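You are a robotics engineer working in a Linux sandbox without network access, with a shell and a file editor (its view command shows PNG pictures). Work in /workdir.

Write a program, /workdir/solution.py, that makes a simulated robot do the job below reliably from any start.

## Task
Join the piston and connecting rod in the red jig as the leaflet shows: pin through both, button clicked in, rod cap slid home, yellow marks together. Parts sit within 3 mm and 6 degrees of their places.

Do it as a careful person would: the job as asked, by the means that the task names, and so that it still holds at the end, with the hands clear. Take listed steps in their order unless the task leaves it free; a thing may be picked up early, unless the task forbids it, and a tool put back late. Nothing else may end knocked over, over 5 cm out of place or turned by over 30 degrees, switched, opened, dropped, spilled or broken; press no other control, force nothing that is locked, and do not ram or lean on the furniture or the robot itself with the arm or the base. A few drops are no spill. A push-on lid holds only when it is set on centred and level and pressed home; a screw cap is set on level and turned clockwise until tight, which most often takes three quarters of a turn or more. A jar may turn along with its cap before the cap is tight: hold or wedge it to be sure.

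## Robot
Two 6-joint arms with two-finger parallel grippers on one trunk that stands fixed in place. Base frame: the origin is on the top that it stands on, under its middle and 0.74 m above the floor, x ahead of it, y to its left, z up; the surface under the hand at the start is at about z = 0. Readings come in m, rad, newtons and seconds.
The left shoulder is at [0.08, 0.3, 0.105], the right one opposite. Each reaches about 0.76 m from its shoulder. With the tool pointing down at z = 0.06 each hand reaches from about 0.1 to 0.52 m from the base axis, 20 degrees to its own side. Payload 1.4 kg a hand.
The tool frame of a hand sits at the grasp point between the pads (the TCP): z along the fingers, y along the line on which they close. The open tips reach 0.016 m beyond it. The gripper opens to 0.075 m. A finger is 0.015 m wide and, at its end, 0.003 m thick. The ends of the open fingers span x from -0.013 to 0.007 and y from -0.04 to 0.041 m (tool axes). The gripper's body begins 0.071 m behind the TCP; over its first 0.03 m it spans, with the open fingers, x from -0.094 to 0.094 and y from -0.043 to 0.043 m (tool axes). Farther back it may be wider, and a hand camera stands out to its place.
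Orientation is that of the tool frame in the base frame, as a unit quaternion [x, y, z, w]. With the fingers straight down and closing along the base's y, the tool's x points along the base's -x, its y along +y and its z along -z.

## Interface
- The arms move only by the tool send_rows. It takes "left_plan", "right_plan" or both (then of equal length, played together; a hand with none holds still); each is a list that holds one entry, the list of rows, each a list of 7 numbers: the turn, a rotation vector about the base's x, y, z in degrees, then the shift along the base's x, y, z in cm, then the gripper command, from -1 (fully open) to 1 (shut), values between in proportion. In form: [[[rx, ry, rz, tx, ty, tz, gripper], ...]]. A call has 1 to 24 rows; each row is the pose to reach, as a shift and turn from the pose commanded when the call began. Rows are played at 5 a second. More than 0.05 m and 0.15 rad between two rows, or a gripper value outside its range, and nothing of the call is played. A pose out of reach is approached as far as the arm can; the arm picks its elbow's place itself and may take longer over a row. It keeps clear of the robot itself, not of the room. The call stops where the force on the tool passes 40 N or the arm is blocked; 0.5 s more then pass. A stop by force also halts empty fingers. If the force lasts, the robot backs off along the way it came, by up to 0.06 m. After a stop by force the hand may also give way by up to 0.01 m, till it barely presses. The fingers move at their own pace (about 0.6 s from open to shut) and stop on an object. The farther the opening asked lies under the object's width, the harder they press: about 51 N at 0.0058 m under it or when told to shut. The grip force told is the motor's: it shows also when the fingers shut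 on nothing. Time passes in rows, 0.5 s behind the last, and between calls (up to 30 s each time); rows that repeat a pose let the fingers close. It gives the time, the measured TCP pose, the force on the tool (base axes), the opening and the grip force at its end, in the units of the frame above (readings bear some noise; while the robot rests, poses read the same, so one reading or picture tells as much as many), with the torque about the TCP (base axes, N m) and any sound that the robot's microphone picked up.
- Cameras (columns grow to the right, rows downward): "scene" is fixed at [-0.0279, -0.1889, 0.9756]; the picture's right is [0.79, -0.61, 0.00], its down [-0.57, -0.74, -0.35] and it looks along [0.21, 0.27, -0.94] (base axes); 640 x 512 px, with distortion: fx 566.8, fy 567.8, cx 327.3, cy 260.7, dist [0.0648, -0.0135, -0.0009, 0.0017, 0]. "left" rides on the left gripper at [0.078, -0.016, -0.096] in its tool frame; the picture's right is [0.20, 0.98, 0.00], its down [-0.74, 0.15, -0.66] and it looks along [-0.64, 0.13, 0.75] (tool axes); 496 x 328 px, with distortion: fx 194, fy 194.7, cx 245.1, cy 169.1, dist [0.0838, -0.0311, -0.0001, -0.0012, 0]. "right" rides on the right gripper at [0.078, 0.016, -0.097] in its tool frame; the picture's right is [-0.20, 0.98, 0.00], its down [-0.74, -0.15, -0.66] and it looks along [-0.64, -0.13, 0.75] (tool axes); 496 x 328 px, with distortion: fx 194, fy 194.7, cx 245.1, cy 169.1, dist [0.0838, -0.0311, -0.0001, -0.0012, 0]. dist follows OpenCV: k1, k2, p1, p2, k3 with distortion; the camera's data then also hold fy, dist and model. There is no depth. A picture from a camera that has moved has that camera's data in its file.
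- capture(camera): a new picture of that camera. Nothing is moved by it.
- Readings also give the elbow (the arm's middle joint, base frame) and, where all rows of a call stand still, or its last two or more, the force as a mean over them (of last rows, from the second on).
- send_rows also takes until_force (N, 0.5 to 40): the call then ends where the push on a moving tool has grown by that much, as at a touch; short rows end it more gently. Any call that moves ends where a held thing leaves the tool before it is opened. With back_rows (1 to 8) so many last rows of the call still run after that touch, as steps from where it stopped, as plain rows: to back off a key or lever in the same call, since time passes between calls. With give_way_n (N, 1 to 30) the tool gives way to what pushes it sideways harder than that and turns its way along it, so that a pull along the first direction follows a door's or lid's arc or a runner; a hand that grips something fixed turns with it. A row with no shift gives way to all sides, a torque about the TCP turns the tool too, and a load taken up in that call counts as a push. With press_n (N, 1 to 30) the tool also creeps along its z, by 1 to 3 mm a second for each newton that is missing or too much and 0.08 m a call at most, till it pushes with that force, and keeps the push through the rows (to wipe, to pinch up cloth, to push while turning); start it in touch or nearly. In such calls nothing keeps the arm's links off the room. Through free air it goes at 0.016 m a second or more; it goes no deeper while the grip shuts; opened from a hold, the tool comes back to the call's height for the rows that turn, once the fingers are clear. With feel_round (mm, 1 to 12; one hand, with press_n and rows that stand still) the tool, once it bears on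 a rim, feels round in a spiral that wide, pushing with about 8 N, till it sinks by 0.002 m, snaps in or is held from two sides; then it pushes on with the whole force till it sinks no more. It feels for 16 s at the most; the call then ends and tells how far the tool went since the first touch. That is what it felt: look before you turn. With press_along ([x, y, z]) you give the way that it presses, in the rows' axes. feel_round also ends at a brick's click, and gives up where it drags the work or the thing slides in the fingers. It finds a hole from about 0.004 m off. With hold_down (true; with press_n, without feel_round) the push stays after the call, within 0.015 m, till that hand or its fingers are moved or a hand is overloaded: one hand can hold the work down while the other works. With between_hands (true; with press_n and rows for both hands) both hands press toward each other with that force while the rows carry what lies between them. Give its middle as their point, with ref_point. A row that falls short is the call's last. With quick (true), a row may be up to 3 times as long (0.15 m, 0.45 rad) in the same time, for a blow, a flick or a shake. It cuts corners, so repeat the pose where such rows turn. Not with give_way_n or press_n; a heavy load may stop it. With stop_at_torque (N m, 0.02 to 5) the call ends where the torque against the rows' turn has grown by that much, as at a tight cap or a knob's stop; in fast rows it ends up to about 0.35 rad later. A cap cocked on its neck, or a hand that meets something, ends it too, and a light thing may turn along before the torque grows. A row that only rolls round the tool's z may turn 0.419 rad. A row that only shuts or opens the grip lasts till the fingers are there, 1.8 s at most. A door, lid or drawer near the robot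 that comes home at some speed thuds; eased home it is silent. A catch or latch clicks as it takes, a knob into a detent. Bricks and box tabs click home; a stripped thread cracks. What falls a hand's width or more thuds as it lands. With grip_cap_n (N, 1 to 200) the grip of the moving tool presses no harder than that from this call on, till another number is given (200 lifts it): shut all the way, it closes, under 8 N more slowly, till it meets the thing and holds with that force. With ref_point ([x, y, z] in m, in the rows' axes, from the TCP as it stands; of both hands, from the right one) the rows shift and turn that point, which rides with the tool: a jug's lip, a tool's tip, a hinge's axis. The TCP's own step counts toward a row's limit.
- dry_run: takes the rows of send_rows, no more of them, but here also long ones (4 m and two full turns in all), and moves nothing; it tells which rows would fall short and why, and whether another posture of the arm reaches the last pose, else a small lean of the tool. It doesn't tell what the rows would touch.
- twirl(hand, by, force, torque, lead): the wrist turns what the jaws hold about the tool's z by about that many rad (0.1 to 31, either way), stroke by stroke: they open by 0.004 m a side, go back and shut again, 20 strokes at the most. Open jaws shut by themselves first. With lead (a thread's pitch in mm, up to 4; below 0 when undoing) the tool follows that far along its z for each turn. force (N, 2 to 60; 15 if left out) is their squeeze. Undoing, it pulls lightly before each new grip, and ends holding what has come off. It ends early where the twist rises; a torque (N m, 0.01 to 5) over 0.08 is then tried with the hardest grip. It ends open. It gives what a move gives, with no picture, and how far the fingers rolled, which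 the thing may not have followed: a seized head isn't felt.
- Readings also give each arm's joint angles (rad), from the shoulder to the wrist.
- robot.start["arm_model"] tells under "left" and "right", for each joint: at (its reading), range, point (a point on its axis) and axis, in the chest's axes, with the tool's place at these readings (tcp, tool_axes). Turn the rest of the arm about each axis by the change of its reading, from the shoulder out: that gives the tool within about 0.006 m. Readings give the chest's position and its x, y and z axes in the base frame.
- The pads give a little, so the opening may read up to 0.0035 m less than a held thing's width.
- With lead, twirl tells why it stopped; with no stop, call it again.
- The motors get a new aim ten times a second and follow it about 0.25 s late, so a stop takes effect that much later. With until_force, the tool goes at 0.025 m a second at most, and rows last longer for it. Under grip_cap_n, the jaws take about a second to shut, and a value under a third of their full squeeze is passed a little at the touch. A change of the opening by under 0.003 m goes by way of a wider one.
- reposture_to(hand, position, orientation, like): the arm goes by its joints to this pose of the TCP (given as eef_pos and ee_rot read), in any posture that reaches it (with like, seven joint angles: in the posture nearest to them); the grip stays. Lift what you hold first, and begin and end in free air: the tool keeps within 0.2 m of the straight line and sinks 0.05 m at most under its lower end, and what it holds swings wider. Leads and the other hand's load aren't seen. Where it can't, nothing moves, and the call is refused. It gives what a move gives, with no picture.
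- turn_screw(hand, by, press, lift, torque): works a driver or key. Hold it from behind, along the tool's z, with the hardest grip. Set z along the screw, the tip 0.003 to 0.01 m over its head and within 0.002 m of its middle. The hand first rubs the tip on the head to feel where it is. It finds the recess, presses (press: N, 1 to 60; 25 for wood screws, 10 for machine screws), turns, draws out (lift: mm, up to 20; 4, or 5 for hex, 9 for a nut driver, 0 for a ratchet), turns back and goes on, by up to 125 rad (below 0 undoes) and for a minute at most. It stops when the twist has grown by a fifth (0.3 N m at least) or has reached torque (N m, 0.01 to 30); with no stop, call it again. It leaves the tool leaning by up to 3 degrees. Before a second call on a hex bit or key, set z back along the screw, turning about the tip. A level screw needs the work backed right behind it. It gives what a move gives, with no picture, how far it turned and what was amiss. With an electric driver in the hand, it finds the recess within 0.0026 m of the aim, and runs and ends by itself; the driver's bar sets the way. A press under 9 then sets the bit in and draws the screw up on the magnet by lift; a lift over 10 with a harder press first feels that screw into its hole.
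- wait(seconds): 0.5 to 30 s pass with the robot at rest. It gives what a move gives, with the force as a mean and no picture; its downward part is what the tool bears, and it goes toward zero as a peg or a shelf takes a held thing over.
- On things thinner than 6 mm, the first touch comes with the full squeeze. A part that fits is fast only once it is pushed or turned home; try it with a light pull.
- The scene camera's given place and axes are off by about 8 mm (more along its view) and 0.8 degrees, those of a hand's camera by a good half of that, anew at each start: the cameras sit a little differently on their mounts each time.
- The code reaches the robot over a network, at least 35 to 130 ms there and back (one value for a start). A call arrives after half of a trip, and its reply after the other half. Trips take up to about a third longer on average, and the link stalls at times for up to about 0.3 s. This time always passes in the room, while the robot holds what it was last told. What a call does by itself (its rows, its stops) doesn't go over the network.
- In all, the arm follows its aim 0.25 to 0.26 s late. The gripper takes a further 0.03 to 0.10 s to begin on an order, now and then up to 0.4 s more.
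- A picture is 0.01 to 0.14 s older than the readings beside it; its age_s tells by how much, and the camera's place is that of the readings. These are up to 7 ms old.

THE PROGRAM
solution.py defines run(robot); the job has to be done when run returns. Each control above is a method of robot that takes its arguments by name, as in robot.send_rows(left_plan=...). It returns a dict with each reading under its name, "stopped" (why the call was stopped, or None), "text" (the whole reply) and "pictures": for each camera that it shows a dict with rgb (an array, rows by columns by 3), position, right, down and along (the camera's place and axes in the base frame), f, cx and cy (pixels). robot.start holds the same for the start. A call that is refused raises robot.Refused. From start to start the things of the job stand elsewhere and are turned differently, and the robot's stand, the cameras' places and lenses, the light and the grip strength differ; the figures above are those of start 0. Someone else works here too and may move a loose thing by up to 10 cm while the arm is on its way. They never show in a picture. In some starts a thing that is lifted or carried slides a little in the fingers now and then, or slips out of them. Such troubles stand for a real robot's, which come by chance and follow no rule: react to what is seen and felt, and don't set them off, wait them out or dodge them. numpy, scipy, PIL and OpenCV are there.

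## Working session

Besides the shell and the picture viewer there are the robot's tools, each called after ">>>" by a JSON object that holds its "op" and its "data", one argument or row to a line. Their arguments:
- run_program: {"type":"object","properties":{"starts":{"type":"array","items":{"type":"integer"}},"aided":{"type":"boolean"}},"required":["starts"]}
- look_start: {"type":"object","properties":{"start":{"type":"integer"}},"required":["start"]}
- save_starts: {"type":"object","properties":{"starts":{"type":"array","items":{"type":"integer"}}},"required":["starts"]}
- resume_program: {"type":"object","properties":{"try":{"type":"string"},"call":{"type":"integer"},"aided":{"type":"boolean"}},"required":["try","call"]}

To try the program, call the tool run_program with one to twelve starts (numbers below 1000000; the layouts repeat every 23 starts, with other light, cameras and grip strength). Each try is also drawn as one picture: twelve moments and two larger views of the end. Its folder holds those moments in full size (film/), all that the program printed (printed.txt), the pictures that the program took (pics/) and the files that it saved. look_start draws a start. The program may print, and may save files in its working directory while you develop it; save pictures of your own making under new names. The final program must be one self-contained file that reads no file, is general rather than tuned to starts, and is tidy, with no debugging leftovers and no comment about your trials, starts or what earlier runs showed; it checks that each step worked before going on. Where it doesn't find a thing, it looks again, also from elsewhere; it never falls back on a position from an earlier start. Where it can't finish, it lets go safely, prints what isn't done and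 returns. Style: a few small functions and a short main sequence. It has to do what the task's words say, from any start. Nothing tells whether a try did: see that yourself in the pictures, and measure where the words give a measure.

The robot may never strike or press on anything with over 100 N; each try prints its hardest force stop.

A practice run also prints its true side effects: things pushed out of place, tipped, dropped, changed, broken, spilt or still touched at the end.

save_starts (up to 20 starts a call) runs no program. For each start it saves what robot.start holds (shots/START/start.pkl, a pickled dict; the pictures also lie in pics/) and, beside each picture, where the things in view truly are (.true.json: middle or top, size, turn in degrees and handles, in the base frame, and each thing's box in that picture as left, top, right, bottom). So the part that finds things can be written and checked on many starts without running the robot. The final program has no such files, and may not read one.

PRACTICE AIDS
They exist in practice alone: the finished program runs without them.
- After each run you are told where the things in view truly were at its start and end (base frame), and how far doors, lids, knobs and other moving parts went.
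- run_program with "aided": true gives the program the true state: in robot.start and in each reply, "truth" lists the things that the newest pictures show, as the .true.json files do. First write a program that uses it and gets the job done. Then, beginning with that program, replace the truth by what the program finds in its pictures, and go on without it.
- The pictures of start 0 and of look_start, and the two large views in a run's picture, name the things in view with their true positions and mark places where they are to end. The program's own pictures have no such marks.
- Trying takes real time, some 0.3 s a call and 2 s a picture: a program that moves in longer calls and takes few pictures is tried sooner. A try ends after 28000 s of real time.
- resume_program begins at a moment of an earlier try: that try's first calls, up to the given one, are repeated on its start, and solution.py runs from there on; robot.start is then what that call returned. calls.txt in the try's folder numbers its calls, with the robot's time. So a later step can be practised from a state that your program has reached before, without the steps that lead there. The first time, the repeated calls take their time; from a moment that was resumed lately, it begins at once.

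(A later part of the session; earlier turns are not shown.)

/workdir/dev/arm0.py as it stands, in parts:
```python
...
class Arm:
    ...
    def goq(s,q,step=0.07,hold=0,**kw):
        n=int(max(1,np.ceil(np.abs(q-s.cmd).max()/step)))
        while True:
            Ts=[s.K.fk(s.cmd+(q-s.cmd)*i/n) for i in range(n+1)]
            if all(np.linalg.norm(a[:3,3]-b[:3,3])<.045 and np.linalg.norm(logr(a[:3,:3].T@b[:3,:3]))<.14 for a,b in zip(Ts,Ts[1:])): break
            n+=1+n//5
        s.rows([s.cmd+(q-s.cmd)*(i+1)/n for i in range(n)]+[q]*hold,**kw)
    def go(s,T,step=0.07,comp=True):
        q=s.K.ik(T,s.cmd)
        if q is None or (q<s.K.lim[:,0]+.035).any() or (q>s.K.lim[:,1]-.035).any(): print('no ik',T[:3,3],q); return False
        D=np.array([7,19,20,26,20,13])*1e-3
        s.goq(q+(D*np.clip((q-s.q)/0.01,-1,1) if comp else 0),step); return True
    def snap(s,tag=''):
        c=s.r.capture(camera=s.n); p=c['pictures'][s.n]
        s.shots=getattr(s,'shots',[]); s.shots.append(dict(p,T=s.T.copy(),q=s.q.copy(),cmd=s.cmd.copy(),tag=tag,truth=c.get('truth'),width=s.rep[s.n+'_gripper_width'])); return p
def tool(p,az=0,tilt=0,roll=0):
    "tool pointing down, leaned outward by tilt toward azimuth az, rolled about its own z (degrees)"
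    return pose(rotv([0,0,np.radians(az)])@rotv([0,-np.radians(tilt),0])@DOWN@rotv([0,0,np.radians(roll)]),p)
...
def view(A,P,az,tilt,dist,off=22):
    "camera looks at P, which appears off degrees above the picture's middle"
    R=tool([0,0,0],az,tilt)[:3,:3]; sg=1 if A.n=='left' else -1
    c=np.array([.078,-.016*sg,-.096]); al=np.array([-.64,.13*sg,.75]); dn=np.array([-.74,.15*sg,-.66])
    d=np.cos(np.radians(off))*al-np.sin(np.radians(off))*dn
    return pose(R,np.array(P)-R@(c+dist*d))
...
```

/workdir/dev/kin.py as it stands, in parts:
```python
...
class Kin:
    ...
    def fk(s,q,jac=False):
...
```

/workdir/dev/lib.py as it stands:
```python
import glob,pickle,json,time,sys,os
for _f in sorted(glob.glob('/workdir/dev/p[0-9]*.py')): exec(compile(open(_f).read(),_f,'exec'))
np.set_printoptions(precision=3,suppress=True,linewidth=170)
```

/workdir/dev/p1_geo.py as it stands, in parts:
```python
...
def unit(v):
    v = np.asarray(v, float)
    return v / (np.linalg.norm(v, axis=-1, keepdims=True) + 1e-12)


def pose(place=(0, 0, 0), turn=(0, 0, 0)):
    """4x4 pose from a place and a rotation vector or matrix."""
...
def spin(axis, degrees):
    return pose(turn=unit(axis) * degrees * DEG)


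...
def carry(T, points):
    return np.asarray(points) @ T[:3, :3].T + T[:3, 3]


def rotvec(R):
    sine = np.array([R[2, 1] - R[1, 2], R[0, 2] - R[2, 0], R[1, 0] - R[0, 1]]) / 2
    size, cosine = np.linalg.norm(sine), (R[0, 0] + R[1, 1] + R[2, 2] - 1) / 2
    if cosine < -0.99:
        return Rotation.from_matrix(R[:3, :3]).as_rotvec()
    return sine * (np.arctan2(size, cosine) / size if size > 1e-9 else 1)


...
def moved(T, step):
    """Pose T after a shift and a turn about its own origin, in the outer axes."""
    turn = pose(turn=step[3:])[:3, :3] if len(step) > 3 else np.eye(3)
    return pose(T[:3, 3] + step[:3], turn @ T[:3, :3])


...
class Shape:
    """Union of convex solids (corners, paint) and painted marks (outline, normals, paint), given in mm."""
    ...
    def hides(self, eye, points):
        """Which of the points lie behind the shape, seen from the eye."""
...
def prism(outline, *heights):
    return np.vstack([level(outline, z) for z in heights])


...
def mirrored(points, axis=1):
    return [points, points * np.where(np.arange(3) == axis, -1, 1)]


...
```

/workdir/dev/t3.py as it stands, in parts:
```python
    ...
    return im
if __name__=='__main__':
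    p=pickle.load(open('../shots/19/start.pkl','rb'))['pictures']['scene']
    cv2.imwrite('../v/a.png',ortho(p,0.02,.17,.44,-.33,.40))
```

View /workdir/v/a.png

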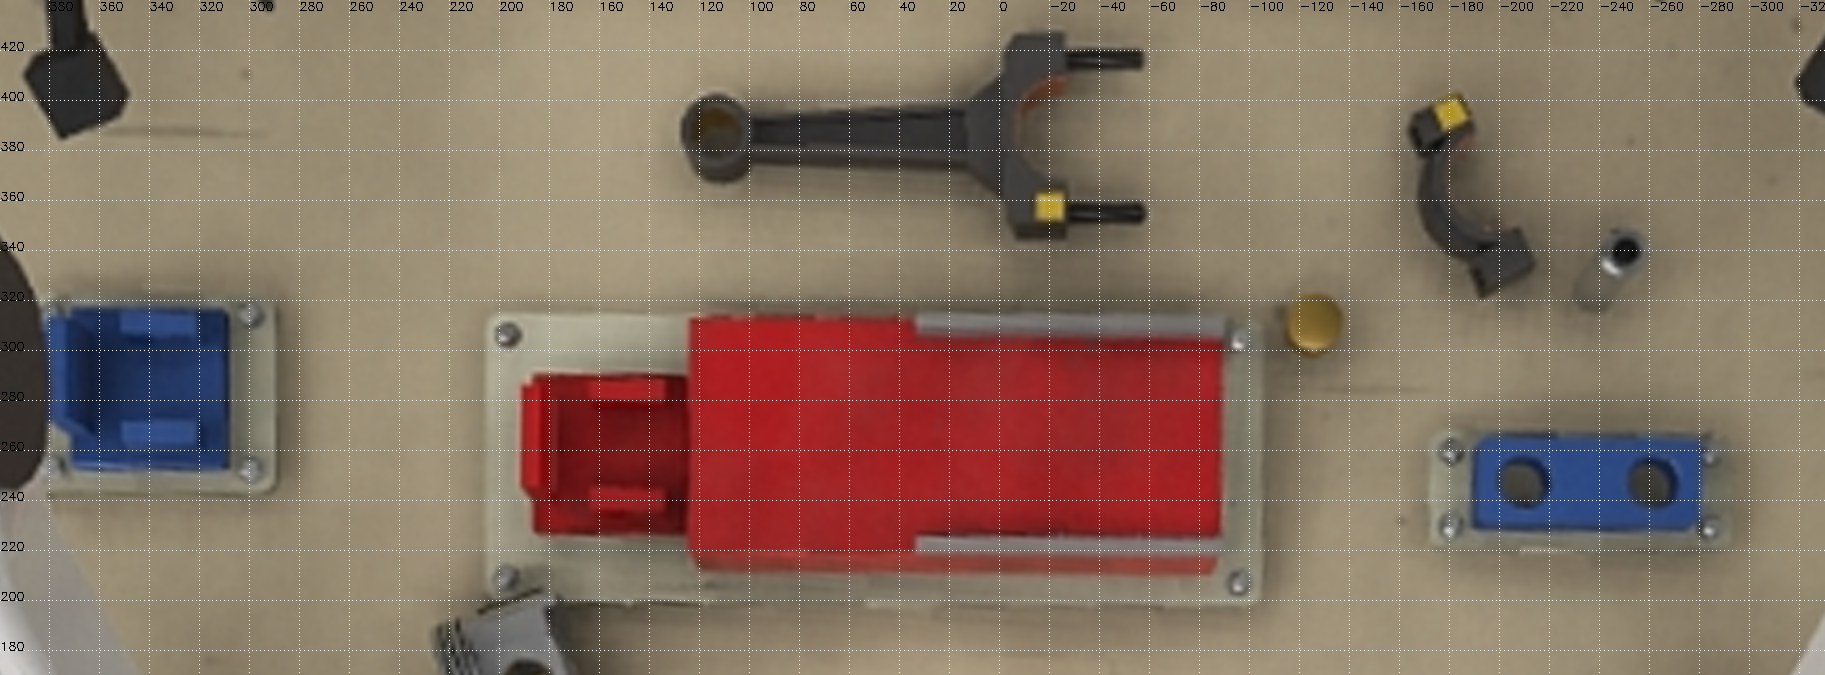

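```bash
cd /workdir; cat > dev/p3_vision.py <<'E'


# ---------------------------------------------------------------- pictures

def ramp(value, low, high):
    return np.clip((value - low) / (high - low), 0, 1)


def sample(image, pixels):
    """Bilinear reading of an image at an (n, m, 2) array of pixels."""
    return cv2.remap(image, pixels.astype(np.float32), None, cv2.INTER_LINEAR, borderMode=cv2.BORDER_REPLICATE)


class View:
    """An undistorted picture, the pose of its camera and what is known to stand in its way."""

    def __init__(self, picture):
        self.focal = np.array([picture["f"], picture.get("fy", picture["f"])])
        self.centre = np.array([picture["cx"], picture["cy"]])
        self.size = np.array(picture["rgb"].shape[1::-1])
        K = np.array([[self.focal[0], 0, self.centre[0]], [0, self.focal[1], self.centre[1]], [0, 0, 1]])
        dist = np.asarray(picture.get("dist", np.zeros(5)), float)
        source = cv2.initUndistortRectifyMap(K, dist, None, K, tuple(self.size), cv2.CV_32FC2)[0]
        self.rgb = cv2.remap(picture["rgb"].astype(np.float32), source, None, cv2.INTER_CUBIC).clip(0, 255)
        self.open = ((source > 1) & (source < self.size - 2)).all(axis=2).astype(np.uint8)
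        axes = np.array([picture["right"], picture["down"], picture["along"]]).T
        self.T = pose(picture["position"], Rotation.from_matrix(axes).as_matrix())
        self.screens = []

    def project(self, points):
        local = carry(inv(self.T), points)
        return local[..., :2] / np.maximum(local[..., 2:], 0.005) * self.focal + self.centre

    def rays(self, pixels):
        flat = (np.asarray(pixels) - self.centre) / self.focal
        return unit(np.concatenate([flat, np.ones_like(flat[..., :1])], axis=-1) @ self.T[:3, :3].T)

    def ground(self, pixels, height):
        rays = self.rays(pixels)
        return self.T[:3, 3] + rays * (height - self.T[2, 3]) / np.minimum(rays[..., 2:], -0.01)

    def shows(self, points):
        """Which points are in the picture and behind nothing that is known."""
        pixels = self.project(points).round()
        seen = ((pixels >= 0) & (pixels < self.size)).all(axis=1)
        seen[seen] = self.open[pixels[seen, 1].astype(int), pixels[seen, 0].astype(int)] > 0
        for shape, T in self.screens:
            if seen.any():
                back = inv(T)
                seen[seen] = ~shape.hides(carry(back, self.T[:3, 3]), carry(back, points[seen]))
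        return seen

    def bench_colour(self):
        """The commonest colour of the bench in front of the arms."""
        grid = box(np.linspace(0.05, 0.45, 40), np.linspace(-0.5, 0.5, 80), [0])
        colours = sample(self.rgb, self.project(grid[self.shows(grid)])[None])[0] + 1
        tint = np.log(colours[:, :2] / colours[:, 1:])
        keep = (np.abs(tint - (0.12, 0.25)) < 0.22).all(axis=1) & (colours[:, 1] > 0.6 * np.median(colours[:, 1]))
        return np.median(colours[keep], axis=0)

    def balance(self, bench):
        """Scales the colours by those of the bench and maps how much each pixel is like each paint."""
        self.colour = (self.rgb / bench).astype(np.float32)
        r, g, b = cv2.split(np.log(cv2.GaussianBlur(self.colour, (0, 0), 0.6) + 0.06))
        light, warm, yellow = (r + g + b) / 3, r - g, g - b
        red = ramp(warm, 0.3, 0.8) * ramp(yellow, 0.25, 0.05)
        blue = ramp(yellow, -0.4, -0.65) * ramp(warm, -0.15, -0.35)
        brass = ramp(yellow, 0.15, 0.5) * ramp(warm, 0.45, 0.3)
        dark = ramp(light, -0.3, -0.8) * (1 - np.maximum(np.maximum(red, blue), brass))
        steel = ramp(yellow, -0.05, -0.2) * (1 - np.maximum(red, blue))
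        pale = ramp(light, -0.15, 0.15) * ramp(yellow, -0.03, -0.13)
        self.paints = np.stack([red, blue, brass, dark, steel, pale, np.zeros_like(red)])
        return self


class Outline:
    """The edge points of a shape at pose T that a view shows."""

    def __init__(self, view, shape, T, most=400):
        eye = carry(inv(T), view.T[:3, 3])
        sight = unit(eye - shape.at)
        a, b = (np.einsum("ij,ij->i", sight, face) for face in (shape.face_a, shape.face_b))
        rim = (a > 0) != (b > 0)
        chosen = np.flatnonzero((rim | shape.sharp & (np.minimum(a, b) > 0.12))
                                & (np.abs(np.einsum("ij,ij->i", sight, shape.along)) < 0.93))
        chosen = chosen[np.linspace(0, len(chosen) - 1, min(len(chosen), int(1.5 * most))).astype(int)]
        chosen = chosen[~shape.hides(eye, shape.at[chosen])]
        self.whole = len(chosen)
        self.index = chosen = chosen[view.shows(carry(T, shape.at[chosen]))]
        self.local, self.paint = shape.at[chosen], shape.paint[chosen]
        self.bounds = (rim | shape.painted)[chosen] & (self.paint != PLAIN)
        self.pixels = view.project(carry(T, self.local))
        along, out = (view.project(carry(T, self.local + 0.2 * MM * way[chosen])) - self.pixels
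                      for way in (shape.along, shape.out))
        normal = unit(along) @ np.array([[0, 1], [-1, 0]])
        self.normal = normal * np.where(np.einsum("ij,ij->i", normal, out) < 0, -1, 1)[:, None]

    def match(self, view, reach):
        """Seeks the picture's edge along each normal; gives its offset in pixels and its strength."""
        offsets = np.arange(-reach - 2, reach + 2.1, 0.5)
        spots = self.pixels[:, None] + offsets[:, None] * self.normal[:, None]
        aside = 0.8 * (self.normal @ np.array([[0, 1], [-1, 0]]))[:, None]
        colours = sum(sample(view.colour, spots + k * aside) for k in (-1, 0, 1)) / 3
        slope = np.linalg.norm(colours[:, 4:-2] - colours[:, 2:-4], axis=2)
        before, here, after = slope[:, :-2], slope[:, 1:-1], slope[:, 2:]
        contrast = here / (colours[:, 4:-4].mean(axis=2) + 0.25)
        strength = contrast ** 2 / (contrast ** 2 + 0.07 ** 2) * ((here >= before) & (here > after))
        for paint in np.unique(self.paint[self.bounds]):
            rows = self.bounds & (self.paint == paint)
            like = sample(view.paints[paint], spots[rows])
            strength[rows] *= 0.5 + 0.5 * np.clip(2 * (like[:, 1:-7] - like[:, 7:-1]), -0.7, 1)
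        best = np.argmax(strength * np.exp(-(offsets[4:-4] / reach) ** 2), axis=1)
        before, here, after, strength = (v[np.arange(len(best)), best] for v in (before, here, after, strength))
        finer = 0.25 * (after - before) / np.maximum(2 * here - before - after, 1e-6)
        return offsets[4:-4][best] + finer.clip(-0.25, 0.25), strength

    def slopes(self, view, T):
        """How far each point moves along its normal for each of the six steps of moved(T, step)."""
        points = carry(T, self.local)
        local = carry(inv(view.T), points)
        pull = self.normal * view.focal / local[:, 2:]
        pull = np.c_[pull, -(pull * local[:, :2]).sum(axis=1) / local[:, 2]] @ view.T[:3, :3].T
        return np.c_[pull, np.cross(points - T[:3, 3], pull)]


class Fit:
    """Fits the pose of a shape to the edges in some views; doubt is the covariance of the guess."""

    def __init__(self, views, shape, guess, doubt, reaches=(5, 3, 2, 1.5), start=None):
        self.T, firm = guess if start is None else start, np.linalg.inv(doubt)
        self.score, self.shown, self.weight = 0.0, 0.0, np.zeros((6, 6))
        for reach in reaches:
            lines = [Outline(view, shape, self.T) for view in views]
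            seen = [(view, line) for view, line in zip(views, lines) if len(line.index) > 5]
            if not seen:
                return
            offset, strength = np.hstack([line.match(view, reach) for view, line in seen])
            slopes = np.vstack([line.slopes(view, self.T) for view, line in seen])
            step, miss = np.zeros(6), offset
            for scale in np.array([0.6, 0.4, 0.25, 0.25]) * reach:
                weights = strength / (1 + (miss / scale) ** 2) ** 2
                self.weight = slopes.T @ (slopes * weights[:, None])
                step = np.linalg.solve(self.weight + firm, slopes.T @ (weights * offset) + firm @ gap(self.T, guess))
                miss = offset - slopes @ step
            self.T = moved(self.T, step)
        self.score = np.mean(strength * np.exp(-(miss / 0.8) ** 2))
        self.shown = sum(len(line.index) for line in lines) / sum(line.whole for line in lines)
        self.count = len(miss)


def spread(shift, turn, axes=np.eye(3)):
    """Covariance of a pose from its doubts along (mm) and about (degrees) some axes."""
    frame = np.kron(np.eye(2), axes[:3, :3])
    sigma = np.r_[np.ones(3) * shift * MM, np.ones(3) * turn * DEG]
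    return frame @ np.diag(sigma ** 2) @ frame.T


def lever(origin, T):
    """Maps a small shift and turn about a point to the step of a pose that rides along."""
    M = np.eye(6)
    M[:3, 3:] = np.cross(np.eye(3), T[:3, 3] - origin).T
    return M
E
cat > dev/cal.py <<'E'
from lib import *
def draw(view,items,sc=2,crop=None,flip=True,match=0):
    im=np.clip(view.colour*np.array([190,170,135]),0,255).astype(np.uint8)[...,::-1]
    if crop is None: x0,y0,x1,y1=0,0,*view.size
    else:
        c=view.project(np.array(crop[0])[None])[0].round().astype(int); h=crop[1]; x0,y0,x1,y1=c[0]-h,c[1]-h,c[0]+h,c[1]+h
    M=np.array([[sc,0,-(x0-.5)*sc-.5],[0,sc,-(y0-.5)*sc-.5]],float)
    im=cv2.warpAffine(np.ascontiguousarray(im),M,(int((x1-x0)*sc),int((y1-y0)*sc)),flags=cv2.INTER_CUBIC)
    for k,(s,T) in enumerate(items):
        o=Outline(view,s,T,2000)
        for p in o.pixels@M[:,:2].T+M[:,2]:
            cv2.circle(im,tuple((p*16).round().astype(int)),12 if sc>=3 else 4,[(0,255,0),(255,255,0),(255,0,255),(0,255,255),(255,128,0)][k%5],-1,cv2.LINE_8,4)
    return im[::-1,::-1].copy() if flip else im
def sheet(ims,cols,out='/workdir/v/a.png',labels=None):
    h=max(i.shape[0] for i in ims); w=max(i.shape[1] for i in ims)
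    M=np.zeros((h*((len(ims)+cols-1)//cols),w*min(cols,len(ims)),3),np.uint8)
    for k,i in enumerate(ims):
        i=i.copy(); cv2.putText(i,str(labels[k] if labels else k),(3,14),0,.5,(0,255,255),1); M[k//cols*h:k//cols*h+i.shape[0],k%cols*w:k%cols*w+i.shape[1]]=i
    cv2.imwrite(out,M)
def load(run):
    L,R=pickle.load(open(f'/workdir/runs/{run}/shots.pkl','rb')); out=[]
    for n,S in (('left',L),('right',R)):
        vs=[View(p) for p in S]
        if not vs: continue
        cs=[]
        for v in vs:
            try: cs.append(v.bench_colour())
            except Exception: pass
        b=np.nanmedian(cs,axis=0)
        for v,p in zip(vs,S): v.balance(b); v.p=p; v.arm=n; v.T0=v.T.copy(); out.append(v)
    return out
def truths(s):
    t=json.load(open(f'/workdir/shots/{s%23}/pics/000_scene.true.json'))['things']; return {x['name']:x for x in t}
def dpoints(build,P,keys,d=0.05):
    base=build(P); out=[]
    f=lambda s:np.c_[s.at*1000,s.out*5]
    for k in keys:
        s=build({**P,k:P[k]+d}); j=cKDTree(f(s)).query(f(base))[1]
        v=(s.at[j]-base.at); v-=s.along[j]*(v*s.along[j]).sum(1)[:,None]; v/=d
        v[np.linalg.norm(v,axis=1)>3e-3]=0; out.append(v)
    return base,np.stack(out,-1)
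def bundle(build,P,keys,obs,reaches=(4,3,2,1.5,1.5),prior=3.0):
    "obs: list of dict(view,T,guess,doubt); refines model numbers P[keys] and each T"
    P=dict(P); P0=dict(P); n=len(keys)
    for reach in reaches:
        shape,D=dpoints(build,P,keys); data=[]
        for o in obs:
            v=o['view']; l=Outline(v,shape,o['T'],1500); off,st=l.match(v,reach); J=l.slopes(v,o['T'])
            G=np.einsum('ij,ijk->ik',J[:,:3]@o['T'][:3,:3],D[l.index]); data.append([off,st,J,G,off])
        for sc in np.array([.6,.4,.25,.25])*reach:
            H=np.eye(n)/prior**2; g=np.array([P0[k]-P[k] for k in keys])/prior**2; keep=[]
            for o,(off,st,J,G,miss) in zip(obs,data):
                w=st/(1+(miss/sc)**2)**2; F=np.linalg.inv(o['doubt'])
                A=np.linalg.inv(J.T@(J*w[:,None])+F); B=J.T@(G*w[:,None]); b=J.T@(w*off)+F@gap(o['T'],o['guess'])
                H+=G.T@(G*w[:,None])-B.T@A@B; g+=G.T@(w*off)-B.T@A@b; keep.append((A,B,b))
            dp=np.linalg.solve(H,g); steps=[A@(b-B@dp) for A,B,b in keep]
            for d,s in zip(data,steps): d[4]=d[0]-d[2]@s-d[3]@dp
        for o,s,d in zip(obs,steps,data): o['T']=moved(o['T'],s); o['score']=np.mean(d[1]*np.exp(-(d[4]/.8)**2))
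        for k,x in zip(keys,dp): P[k]+=x
    sd=np.sqrt(np.diag(np.linalg.inv(H)))
    print(' '.join(f'{k}={P[k]:.2f}({s:.2f})' for k,s in zip(keys,sd))); print('scores',np.array([o['score'] for o in obs]).round(2))
    return P
def camdoubt(v,T,shift=6,turn=2.5):
    M=lever(v.T[:3,3],T); return M@spread(shift,turn)@M.T
def coarse(v,shape,T,r=14,stride=2):
    "best picture shift by turning the camera"
    l=Outline(v,shape,T,200); best=(-1,None); p0=l.pixels.copy()
    for d in itertools.product(range(-r,r+1,stride),repeat=2):
        l.pixels=p0+d; o,s=l.match(v,2); sc=np.mean(s*np.exp(-(o/1.5)**2))
        if sc>best[0]: best=(sc,d)
    c=p0.mean(0); a,b=v.rays(c),v.rays(c+best[1]); E=pose(v.T[:3,3])
    return E@pose(turn=np.cross(a,b))@inv(E)@T
E
cat > dev/m_jig.py <<'E'
from cal import *
JP=dict(L=208,W=44,H=42,p0=-84,p1=231,pw=58,ph=6,r0=87,r1=208,ri=39,ro=44,rh=47,c0=-64,c1=-1,cw=31,ch=12,w0=-64,w1=-55,ww=21,wh=42,k0=-40,k1=-10,ki=18,ko=25,kh=24,kl=20,km=21,wl=39,wm=-58)
def jig(p):
    g=type('P',(),p)
    s=[(box((0,g.L),(-g.W,g.W),(g.ph-1,g.H)),RED),
       (np.vstack([prism(arc(6,a,a+90,4,(x,y)),0,g.ph) for a,x,y in ((0,g.p1-6,g.pw-6),(90,g.p0+6,g.pw-6),(180,g.p0+6,6-g.pw),(270,g.p1-6,6-g.pw))]),PLAIN),
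       (box((g.c0,g.c1),(-g.cw,g.cw),(g.ph-1,g.ch)),RED),
       (np.vstack([box((g.w0,g.w1),(-g.ww,g.ww),(g.ch-1,g.wl)),box((g.w0,g.wm),(-g.ww,g.ww),[g.wh])]),RED)]
    s+=[(b,STEEL) for b in mirrored(box((g.r0,g.r1),(g.ri,g.ro),(g.H-1,g.rh)))]
    s+=[(b,RED) for b in mirrored(np.vstack([box((g.k0,g.k1),(g.ki,g.ko),(g.ch-1,g.kl)),box((g.k0,g.k1),(g.km,g.ko),[g.kh])]))]
    return Shape(s,step=2)
def handmask(v):
    m=(v.paints[DARK]>.5).astype(np.uint8); m=cv2.morphologyEx(m,cv2.MORPH_OPEN,np.ones((3,3)))
    return m
def masks(V):
    for arm in ('left','right'):
        vs=[v for v in V if v.arm==arm]
        if not vs: continue
        m=(np.quantile([v.colour.max(2) for v in vs],.8,axis=0)<.62).astype(np.uint8); m[:100]=0
        m=cv2.dilate(m,np.ones((7,7)))
        for v in vs: v.open[m>0]=0
if __name__=='__main__':
    V=load('008_start12'); masks(V); S=jig(JP)
    sv=View(pickle.load(open('../shots/12/start.pkl','rb'))['pictures']['scene']); sv.balance(sv.bench_colour())
    T=pose([.26,.08,0],[0,0,-np.pi/2])
    best=max((Fit([sv],S,coarse(sv,S,T@spin(Z,a),20,4),spread([10,10,.1],[.1,.1,5])) for a in (-4,0,4)),key=lambda f:f.score); T=best.T; print(best.score,T[:3,3],rotvec(T)/DEG)
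    obs=[]
    for v in V:
        if len(Outline(v,S,T).index)<150: continue
        f=Fit([v],S,T,camdoubt(v,T),(8,6,4,3,2),coarse(v,S,T))
        obs.append(dict(view=v,T=f.T,guess=T,doubt=camdoubt(v,T)))
    P=bundle(jig,JP,[k for k in JP if k!='L'],obs,(5,4,3,3,2,2,1.5)); S=jig(P)
    pickle.dump((P,T,[(V.index(o['view']),o['T']) for o in obs]),open('jig.pkl','wb'))
    sheet([draw(o['view'],[(S,o['T'])],3,(carry(o['T'],[-.03,0,.02]),75)) for o in obs[:10]+obs[-2:]],4)
E
cd dev; time python3 m_jig.py
```

```text
0.453359505457179 [0.257 0.107 0.002] [  1.015   1.261 -90.16 ]
W=45.03(0.09) H=40.05(0.14) p0=-84.28(0.22) p1=228.56(0.12) pw=57.07(0.10) ph=5.72(0.10) r0=87.56(0.22) r1=208.53(0.24) ri=39.75(0.09) ro=45.24(0.10) rh=46.84(0.15) c0=-64.63(0.22) c1=-3.93(0.17) cw=31.31(0.09) ch=11.89(0.15) w0=-64.33(0.20) w1=-54.75(0.26) ww=19.68(0.10) wh=40.52(0.27) k0=-39.69(0.19) k1=-10.53(0.19) ki=16.39(0.27) ko=25.56(0.09) kh=25.98(0.16) kl=20.22(2.48) km=17.19(0.10) wl=34.18(1.00) wm=-57.19(0.21)
scores [0.69 0.62 0.56 0.57 0.55 0.56 0.54 0.75 0.59 0.45 0.64 0.4  0.45 0.3  0.74 0.68 0.58 0.58 0.76 0.43 0.64 0.76 0.54 0.53 0.84 0.7 ]
real	0m14.457s
user	0m13.934s
sys	0m0.726s
```

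View /workdir/v/a.png

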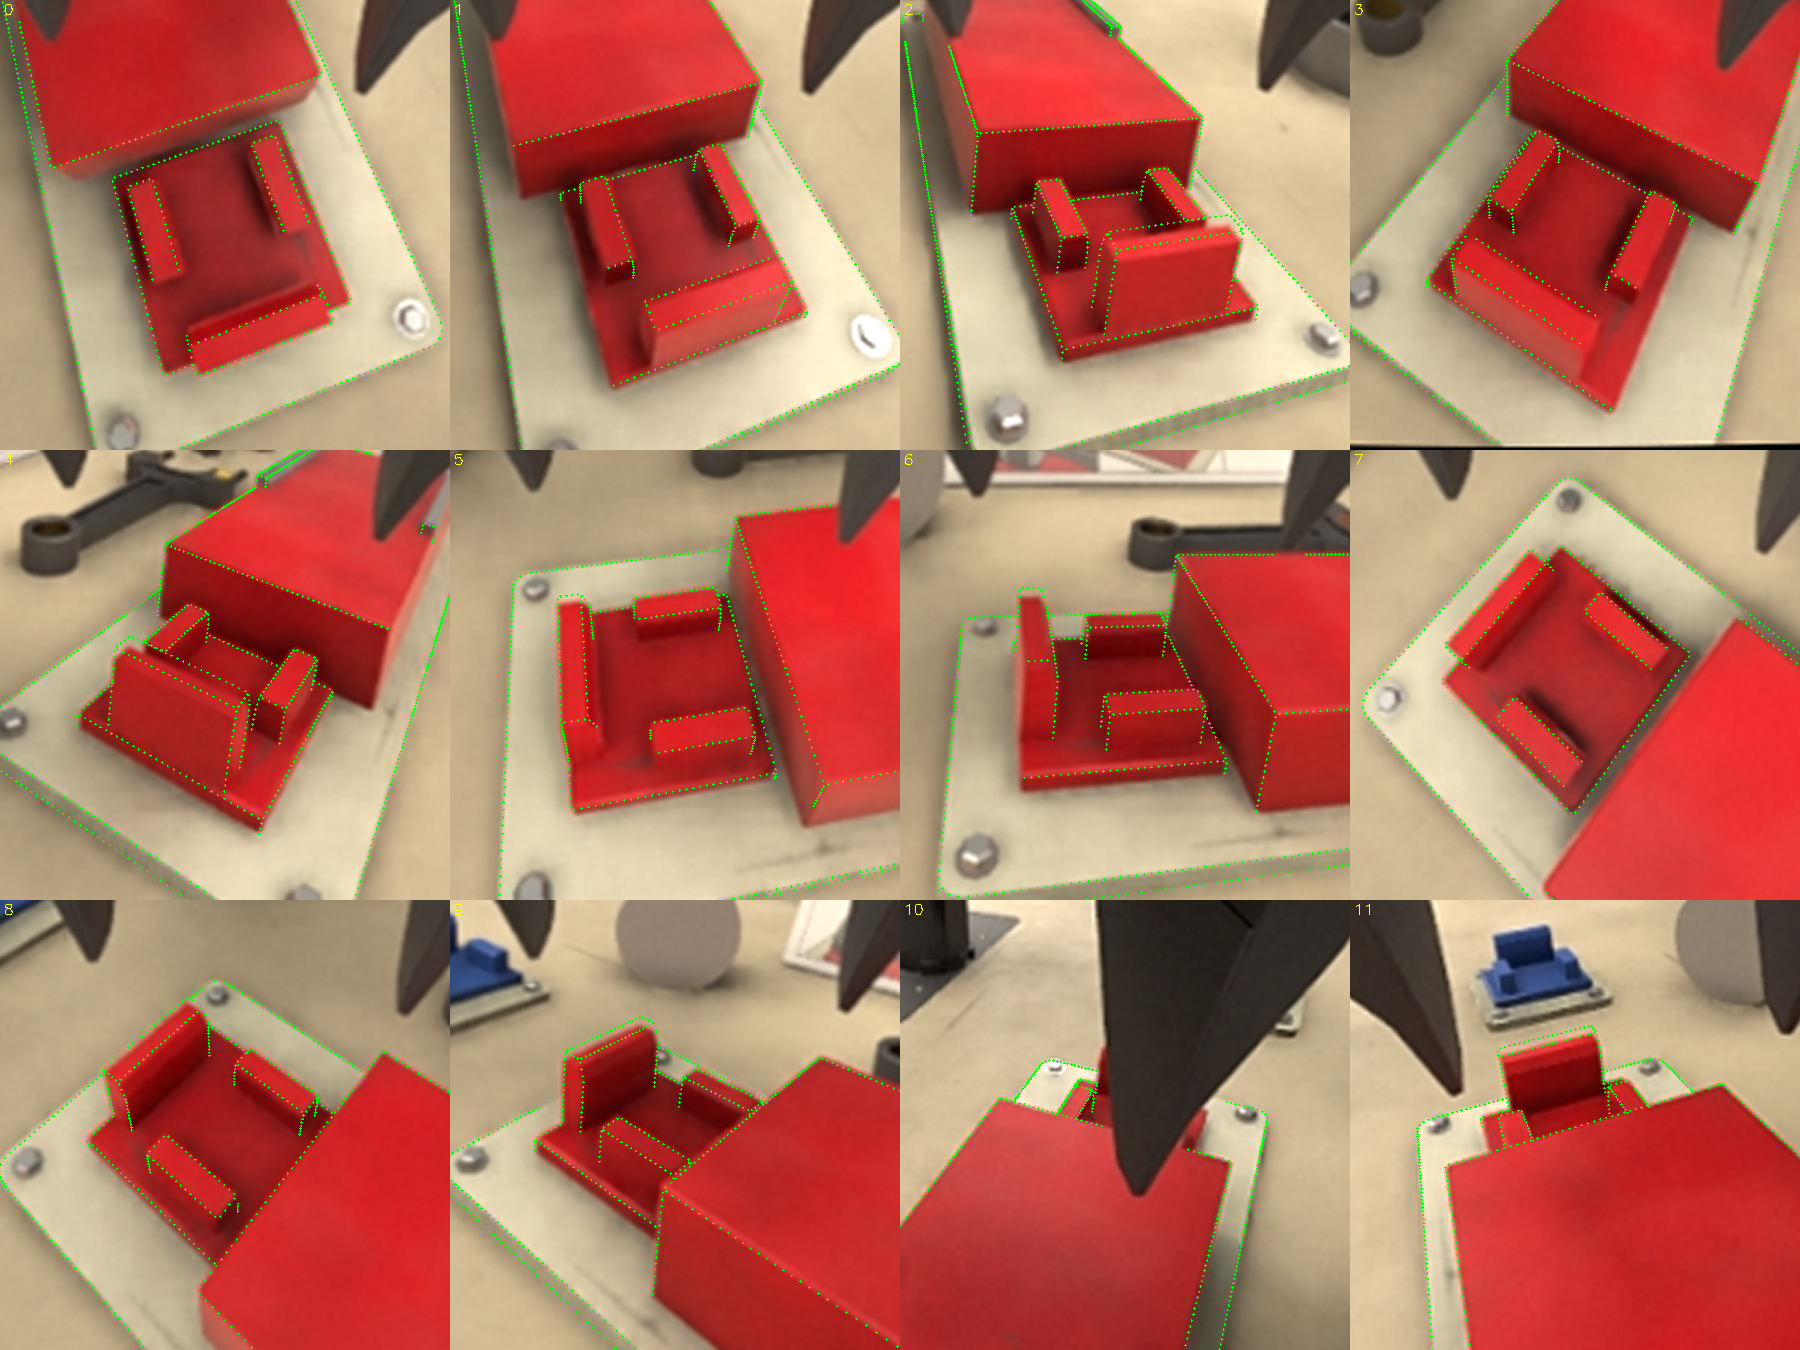

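```bash
cd /workdir/dev; python3 - <<'E'
s=open('m_jig.py').read()
a=s.index('JP='); b=s.index('def handmask')
s=s[:a]+'''JP=dict(L=208,W=45,H=40,p0=-84,p1=228.5,pw=57,ph=5.7,r0=87.5,r1=208,ri=39.7,ro=45.2,rh=46.8,c0=-64.6,c1=-4,cw=31.3,ch=12,w0=-64.3,w1=-56,ww=20,wh=38,k0=-39.7,k1=-10.5,ki=17,ko=25.5,kh=26)
def jig(p):
    g=type('P',(),p)
    s=[(box((0,g.L),(-g.W,g.W),(g.ph,g.H)),RED),
       (np.vstack([prism(arc(6,a,a+90,4,(x,y)),0,g.ph) for a,x,y in ((0,g.p1-6,g.pw-6),(90,g.p0+6,g.pw-6),(180,g.p0+6,6-g.pw),(270,g.p1-6,6-g.pw))]),PLAIN),
       (box((g.c0,g.c1),(-g.cw,g.cw),(g.ph,g.ch)),RED),
       (box((g.w0,g.w1),(-g.ww,g.ww),(g.ch,g.wh)),RED)]
    s+=[(b,STEEL) for b in mirrored(box((g.r0,g.r1),(g.ri,g.ro),(g.H,g.rh)))]
    s+=[(b,RED) for b in mirrored(box((g.k0,g.k1),(g.ki,g.ko),(g.ch,g.kh)))]
    return Shape(s,step=2)
'''+s[b:]
s=s.replace("(5,4,3,3,2,2,1.5)); S=jig(P)","(5,4,3,3,2,2,1.5),); S=jig(P)")
s=s[:s.index("    sheet([draw")]+'''    sheet([draw(o['view'],[(S,o['T'])],2) for o in (obs[10],obs[-5])],2)
    for o in obs:
        v=o['view']; C=T@inv(o['T'])@v.T; e=gap(v.T,C); R=v.p['T'][:3,:3]
        tcp=C@inv(v.T)@v.p['T']
        print(v.arm[0],f"{o['score']:.2f}",(gap(v.p['T'],tcp)[:3]*1000).round(1),(e[3:]/DEG).round(1),v.p['q'].round(2),((v.p['cmd']-v.p['q'])*1000).round())
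'''
open('m_jig.py','w').write(s)
E
python3 m_jig.py
```

```text
0.6478597369540494 [0.257 0.107 0.003] [  1.269   1.079 -90.43 ]
W=45.51(0.05) H=40.27(0.12) p0=-85.82(0.16) p1=228.57(0.09) pw=57.74(0.07) ph=5.91(0.09) r0=88.36(0.19) r1=208.05(0.21) ri=40.31(0.05) ro=45.74(0.05) rh=46.94(0.14) c0=-65.44(0.16) c1=-4.26(0.14) cw=31.57(0.07) ch=11.95(0.15) w0=-65.70(0.14) w1=-58.33(0.17) ww=19.83(0.09) wh=37.55(0.15) k0=-40.58(0.16) k1=-10.91(0.18) ki=17.28(0.09) ko=25.84(0.08) kh=26.12(0.15)
scores [0.63 0.59 0.55 0.58 0.55 0.58 0.53 0.69 0.61 0.55 0.54 0.34 0.52 0.53 0.67 0.73 0.61 0.66 0.7  0.71 0.65 0.78 0.62 0.66 0.82 0.72]
l 0.63 [ 6.7 -1.7 11.8] [ 2.1  0.3 -0.6] [ 1.1   0.21  1.75  1.34  1.79 -0.97] [  7.  15.  19.  20.  23. -27.]
l 0.59 [ 7.3  2.2 12. ] [ 2.1  0.2 -1.1] [ 0.75 -0.02  1.87  1.25  1.41 -1.33] [-11. -23.  20. -25. -33. -27.]
l 0.55 [11.   2.7 10.5] [ 0.8 -0.5 -0.8] [ 0.29  0.04  1.88  1.4   0.99 -1.83] [ -8.  18. -15.  25. -30. -30.]
l 0.58 [ 1.2  5.9 11.7] [ 2.   0.6 -1.2] [ 0.71 -0.02  1.87  1.13  1.48 -0.52] [  6. -27.   7. -22.  22.  28.]
l 0.55 [-0.7  7.3  8.9] [ 2.1  0.2 -1.2] [ 0.39 -0.48  2.29  0.9   1.15 -0.72] [-17. -20.  25. -34. -38. -28.]
l 0.58 [-5.1  2.8 12.6] [ 2.   0.5 -1.3] [ 0.68 -0.04  1.9   1.12  1.62  0.31] [  5.  22. -26.  27.  21.  24.]
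l 0.53 [-7.8  5.5  5.9] [ 3.2  0.5 -1.6] [ 0.9  -0.59  2.35  0.84  1.87  0.47] [ 18. -13.  20. -33.  29.  22.]
l 0.69 [-1.2 -4.4 16.8] [ 1.3  0.1 -1.3] [0.33 0.26 1.69 1.38 1.38 0.83] [ -7.  22. -25.  26. -25.  17.]
l 0.61 [-7.1 -4.8 12.5] [ 2.4  1.3 -1. ] [ 0.65 -0.04  1.9   1.22  1.72  1.16] [  8. -20.  14. -26.  36.  27.]
l 0.55 [-7.6 -4.   5.3] [ 2.9  1.3 -0.8] [ 1.12 -0.08  1.98  1.3   2.17  1.65] [  5. -23.  18.  24.  31.  23.]
l 0.54 [4.9 7.1 6.3] [ 2.4  0.1 -1.1] [ 1.03  0.38  1.42  1.2   1.46 -0.69] [ -6.  23. -22. -19. -20. -28.]
l 0.34 [-3.3  6.8 -2.7] [-1.4  1.2 -2.7] [0.94 0.38 1.45 1.18 1.67 0.58] [ -7. -30.  12. -16.  18.  22.]
l 0.52 [ 4.9 -3.   7. ] [ 1.8  0.7 -1.1] [ 0.77  0.66  1.09  1.3   1.42 -0.97] [ -7.  25. -31.  31. -18. -14.]
r 0.53 [-2.7 -1.2  4.6] [-0.5 -0.9 -0.6] [ 0.33  0.19  1.9   0.66  1.23 -0.65] [ -6.  18.  11. -32. -18. -16.]
r 0.67 [-3.3  0.1 -1.7] [ 2.  -0.7 -1.4] [ 0.68  0.52  1.43  1.26  1.74 -1.23] [  7.  13.  25. -40.  20. -15.]
r 0.73 [-2.8 -2.2  1. ] [ 1.6 -0.8 -0.9] [ 0.3   0.43  1.55  1.2   1.05 -1.63] [ -7.  16.  19. -28. -21. -12.]
r 0.61 [ 0.6 -0.8 -0.6] [ 1.3 -1.7 -1.3] [0.55 0.13 1.87 1.16 1.57 0.38] [  4. -23.  28. -40.  22.  11.]
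r 0.66 [-2.6 -1.7  0.8] [ 2.  -1.4 -0.6] [ 0.88 -0.55  2.44  0.77  1.95  0.61] [  4. -14.  26. -47.  20.  10.]
r 0.70 [-1.2  1.1  1.3] [ 1.3 -0.1 -0.5] [ 0.9   0.03  1.98  1.15  1.57 -1.02] [ -8.  14.  17. -31. -20. -21.]
r 0.71 [-1.4 -2.8  0.5] [ 1.5 -0.8 -0.8] [ 0.32 -0.12  2.13  1.16  0.96 -1.61] [ -8.  12.  19. -38. -23. -14.]
r 0.65 [ 0.3 -1.4 -0.5] [ 1.8 -1.4 -1.4] [ 0.56  0.25  1.73  1.18  1.57 -0.48] [  3.  22.  14. -35. -20. -18.]
r 0.78 [-2.4 -2.8  1.7] [ 1.8 -1.  -0.9] [ 0.28 -0.27  2.3   0.66  1.17 -0.66] [ -7.  12.  14. -37. -24. -15.]
r 0.62 [ 0.9 -1.9  1.7] [ 1.9 -1.3 -1.2] [0.94 0.36 1.45 1.2  1.67 0.58] [  5.  20.  17. -39.  19.  12.]
r 0.66 [-0.7 -0.7  1.2] [ 1.7 -1.2 -1.5] [ 1.02  0.39  1.41  1.19  1.48 -0.53] [  6.  21. -21. -14. -18. -24.]
r 0.82 [-1.5  0.2  0.5] [ 1.8 -1.2 -1.5] [ 1.06  0.38  1.44  1.28  1.41 -1.19] [  7. -37.  25.  20. -19. -24.]
r 0.72 [-2.6 -1.9  2.1] [ 1.7 -1.  -0.6] [ 1.03  0.28  1.64  0.76  1.39 -0.32] [ -7. -36.  21. -33. -18.  19.]
```

View /workdir/v/a.png

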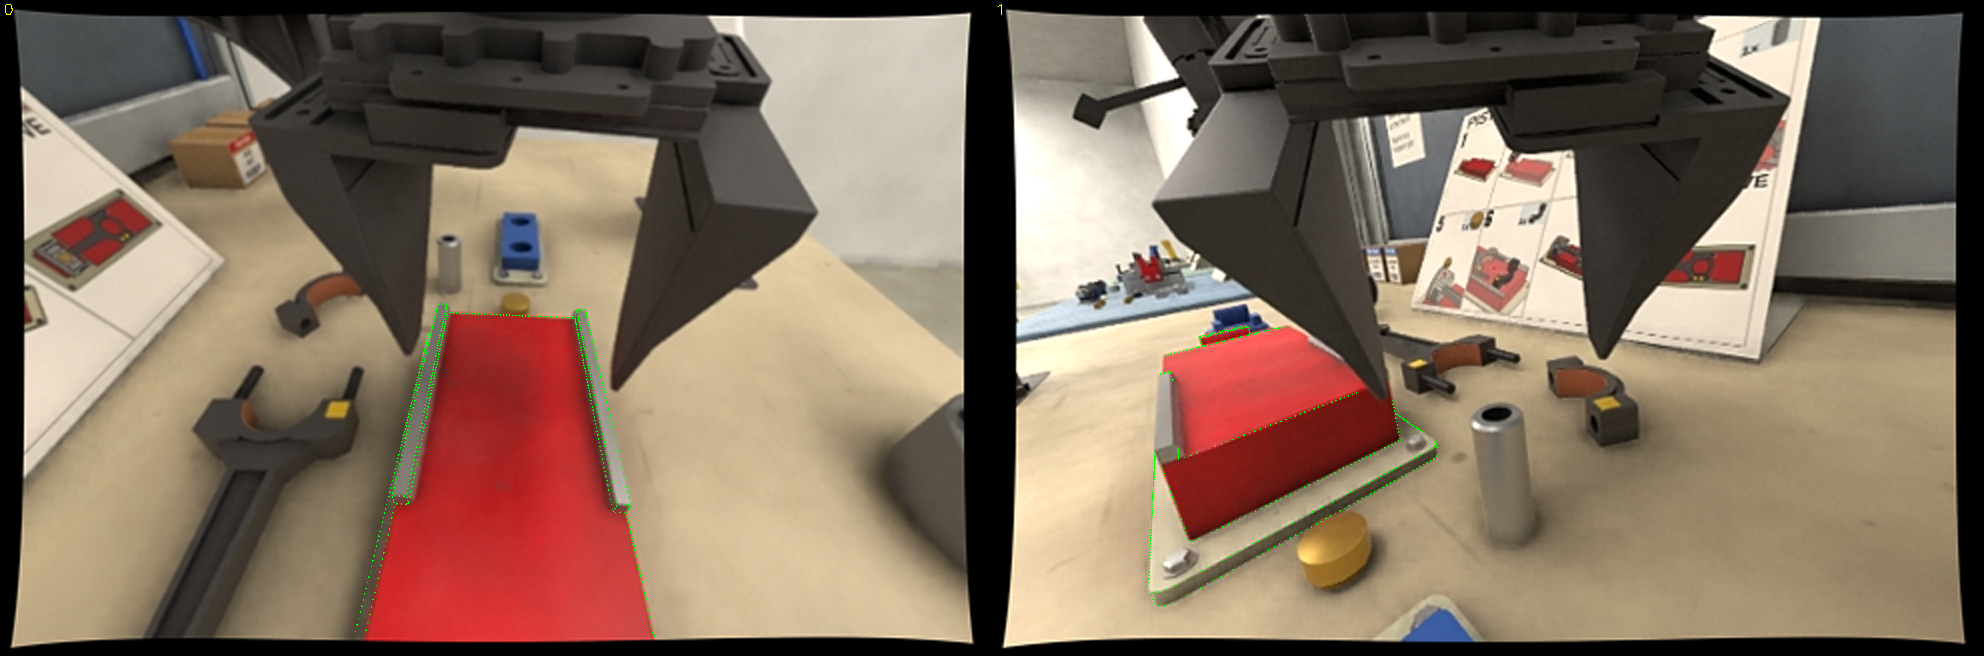

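```bash
cd /workdir/dev; cat > t4.py <<'E'
from m_jig import *
from kin import Kin
P,T,ob=pickle.load(open('jig.pkl','rb')); V=load('008_start12'); masks(V); S=jig(P)
st=pickle.load(open('../shots/12/start.pkl','rb')); K={n:Kin(st,n) for n in ('left','right')}
obs=[]
for i,Ti in ob:
    v=V[i]; f=Fit([v],S,Ti,camdoubt(v,Ti,30,10),(2,1.5,1.5))
    if f.score<.5: continue
    w,U=np.linalg.eigh(f.weight); W=(U/np.sqrt(1/np.maximum(w,1e-9)+1e-9)).T
    q=v.p['q']; F,J=K[v.arm].fk(q,True)
    # gravity lever of a mass at the hand
    c=carry(F,[0,0,-.1]); Jc=J[:3]+np.cross(J[3:].T,c-F[:3,3]).T
    obs.append(dict(v=v,T=f.T,W=W,q=q,F=F,g=-Jc[2],s=np.clip((v.p['cmd']-q)/.005,-1,1)))
def run(use):
    sig=np.r_[np.full(6,.04),np.full(3,.004),np.full(3,.01),np.full(6,.1*use[0]+1e-9),np.full(6,.02*use[1]+1e-9),np.full(3,.005*use[2]+1e-9),np.full(2,.01*use[2]+1e-9)]; n=len(sig)
    def errs(x):
        Tj=pose([x[0],x[1],0],[0,0,x[2]]); out=[]
        for o in obs:
            a=x[4:4+n] if o['v'].arm=='left' else x[4+n:]; a=a*sig
            C=pose(a[24:27],[a[27],a[28],0])@K[o['v'].arm].fk(o['q']+a[:6]+a[12:18]*o['g']+a[18:24]*o['s'])@inv(o['F'])@o['v'].T@pose(a[6:9],a[9:12])
            M=inv(o['v'].T)@o['T']; M[:3,3]*=x[3]
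            pred=o['v'].T@inv(C)@Tj; out.append((gap(o['v'].T@M,pred),C,Tj@inv(M)))
        return out
    f=lambda x:np.concatenate([o['W']@e[0]/3 for o,e in zip(obs,errs(x))]+[x[4:]])
    r=least_squares(f,np.r_[.257,.107,-1.57,1,np.zeros(2*n)],x_scale=np.r_[.01,.01,.01,.01,np.ones(2*n)],max_nfev=12)
    E=np.array([gap(e[1],e[2]) for e in errs(r.x)])
    print(use,'cost',round(r.cost),'jig',r.x[:4].round(4),'rms mm',E[:,:3].std(0)*1000,'deg',E[:,3:].std(0)/DEG)
    for a in (r.x[4:4+n]*sig,r.x[4+n:]*sig): print('   off',(a[:6]*1000).round(),'mount',(a[6:12]*1000).round(1),'grav',(a[12:18]*1000).round(),'play',(a[18:24]*1000).round(1),'base',(a[24:]*1000).round(1))
for use in ((0,0,0),(1,0,0),(0,1,0),(1,1,0),(1,1,1)): run(use)
E
python3 t4.py
```

```text
(0, 0, 0) cost 214 jig [ 0.25   0.112 -1.554  1.006] rms mm [1.852 2.258 2.301] deg [0.542 0.414 0.327]
   off [-13.  10.  15.   7. -14. -14.] mount [  2.7   6.5 -15.4   0.1   4.8   2.3] grav [ 0. -0.  0. -0. -0.  0.] play [-0.  0. -0.  0. -0. -0.] base [ 0. -0.  0.  0.  0.]
   off [ 16.  16.  -2. -10.   2.  13.] mount [  1.2   4.4  -4.6 -10.8  -3.8  -0.7] grav [-0. -0. -0. -0.  0.  0.] play [ 0. -0.  0.  0.  0.  0.] base [-0.  0.  0.  0.  0.]
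(1, 0, 0) cost 114 jig [ 0.253  0.107 -1.566  1.003] rms mm [1.578 2.412 2.348] deg [0.598 0.418 0.335]
   off [ -9.  11. -29.  31. -15. -18.] mount [  3.2  -0.3 -10.3   3.2   3.7   3.6] grav [  0.   8.  31. 168. 141.   2.] play [-0. -0.  0.  0.  0.  0.] base [ 0. -0. -0. -0. -0.]
   off [  8. -25.  28. -13.   4.  14.] mount [  1.2   3.   -2.9 -13.4  -5.2  -2.9] grav [  0.  76. -54. 171. -81.   1.] play [-0. -0. -0. -0. -0. -0.] base [-0.  0. -0.  0.  0.]
(0, 1, 0) cost 95 jig [ 0.252  0.112 -1.556  1.006] rms mm [1.44  2.166 2.121] deg [0.548 0.347 0.251]
   off [-22.  -2.  18.   4. -17. -20.] mount [  2.7   5.5 -14.    2.7   2.9   4.5] grav [-0. -0.  0. -0.  0. -0.] play [-0.3  0.2 -1.2 -4.3  0.1 -4.7] base [-0.  0. -0.  0.  0.]
   off [15. 15. -6. -8.  1. 13.] mount [ 0.7  3.6 -3.1 -8.4 -2.3 -2.5] grav [-0.  0.  0. -0.  0. -0.] play [-4.7 -1.7 -1.6 -0.3 -2.9 -0.6] base [-0.  0.  0.  0.  0.]
(1, 1, 0) cost 65 jig [ 0.252  0.11  -1.56   1.002] rms mm [1.643 2.348 2.056] deg [0.592 0.405 0.262]
   off [-14.  -4.   2.  20. -16. -18.] mount [  2.9   1.6 -11.1   4.1   4.1   4.1] grav [  0.  21. -16. 140. 127.   1.] play [ 0.6 -1.3 -0.8 -2.5  0.  -3.5] base [ 0. -0.  0. -0.  0.]
   off [ 12. -25.  21. -13.   0.  14.] mount [ 1.2  2.8 -1.5 -9.1 -4.5 -4.5] grav [ -0.  75. -35. 131.   1.   1.] play [-3.4 -1.9 -1.7 -1.1 -4.2 -2. ] base [-0.  0. -0.  0.  0.]
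(1, 1, 1) cost 47 jig [ 0.253  0.11  -1.562  1.003] rms mm [1.362 2.196 1.352] deg [0.484 0.375 0.206]
   off [-13.   6.  -7.  26. -17. -17.] mount [  3.7   1.  -10.8   2.5   1.6   0.8] grav [  0.  -3. -18. 126.  97.   1.] play [ 0.5 -1.  -1.  -2.7 -0.3 -1.9] base [  0.6   1.6  -4.2   5.9 -10. ]
   off [  9. -14.  23. -29.  -3.  13.] mount [ 0.6  2.4 -1.5 -9.4 -1.4 -1.4] grav [  0.  42. -16. 103.  18.   0.] play [-3.3 -1.3 -1.1 -1.5 -3.8 -2. ] base [ -0.6  -1.6   0.1 -11.6  -7.6]
```

```bash
cd /workdir; cat > solution.py <<'E'
import sys; sys.path.insert(0,'/workdir/dev')
from arm0 import *
def run(robot):
    L=Arm(robot,'left'); R=Arm(robot,'right'); sc=[]
    for A,sg in ((L,1),(R,-1)):
        A.go(tool([.33,.33*sg,.2],0,20))
        A.go(tool([.3,.42*sg,.12],25*sg,0))
        for g in (-1,-.5,0,.5,.9,1):
            A.g=g; A.goq(A.cmd,hold=5); A.snap(g); print(g,A.rep[A.n+'_gripper_width'])
        A.g=-1; A.go(tool([.33,.33*sg,.2],0,20))
    L.go(tool([.45,.2,.45],-15,80))
    for roll,g in ((0,-1),(90,-1),(-90,-1),(-45,-1),(0,1)):
        L.g=g; L.go(tool([.33,-.03,.52],-50,90,roll)); L.goq(L.cmd,hold=3)
        p=robot.capture(camera='scene')['pictures']['scene']; sc.append(dict(p,T=L.T.copy(),q=L.q.copy(),width=L.rep['left_gripper_width']))
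    pickle.dump((L.shots,R.shots),open('shots.pkl','wb')); pickle.dump(sc,open('scene.pkl','wb'))
E
```

```text
(no output)
```

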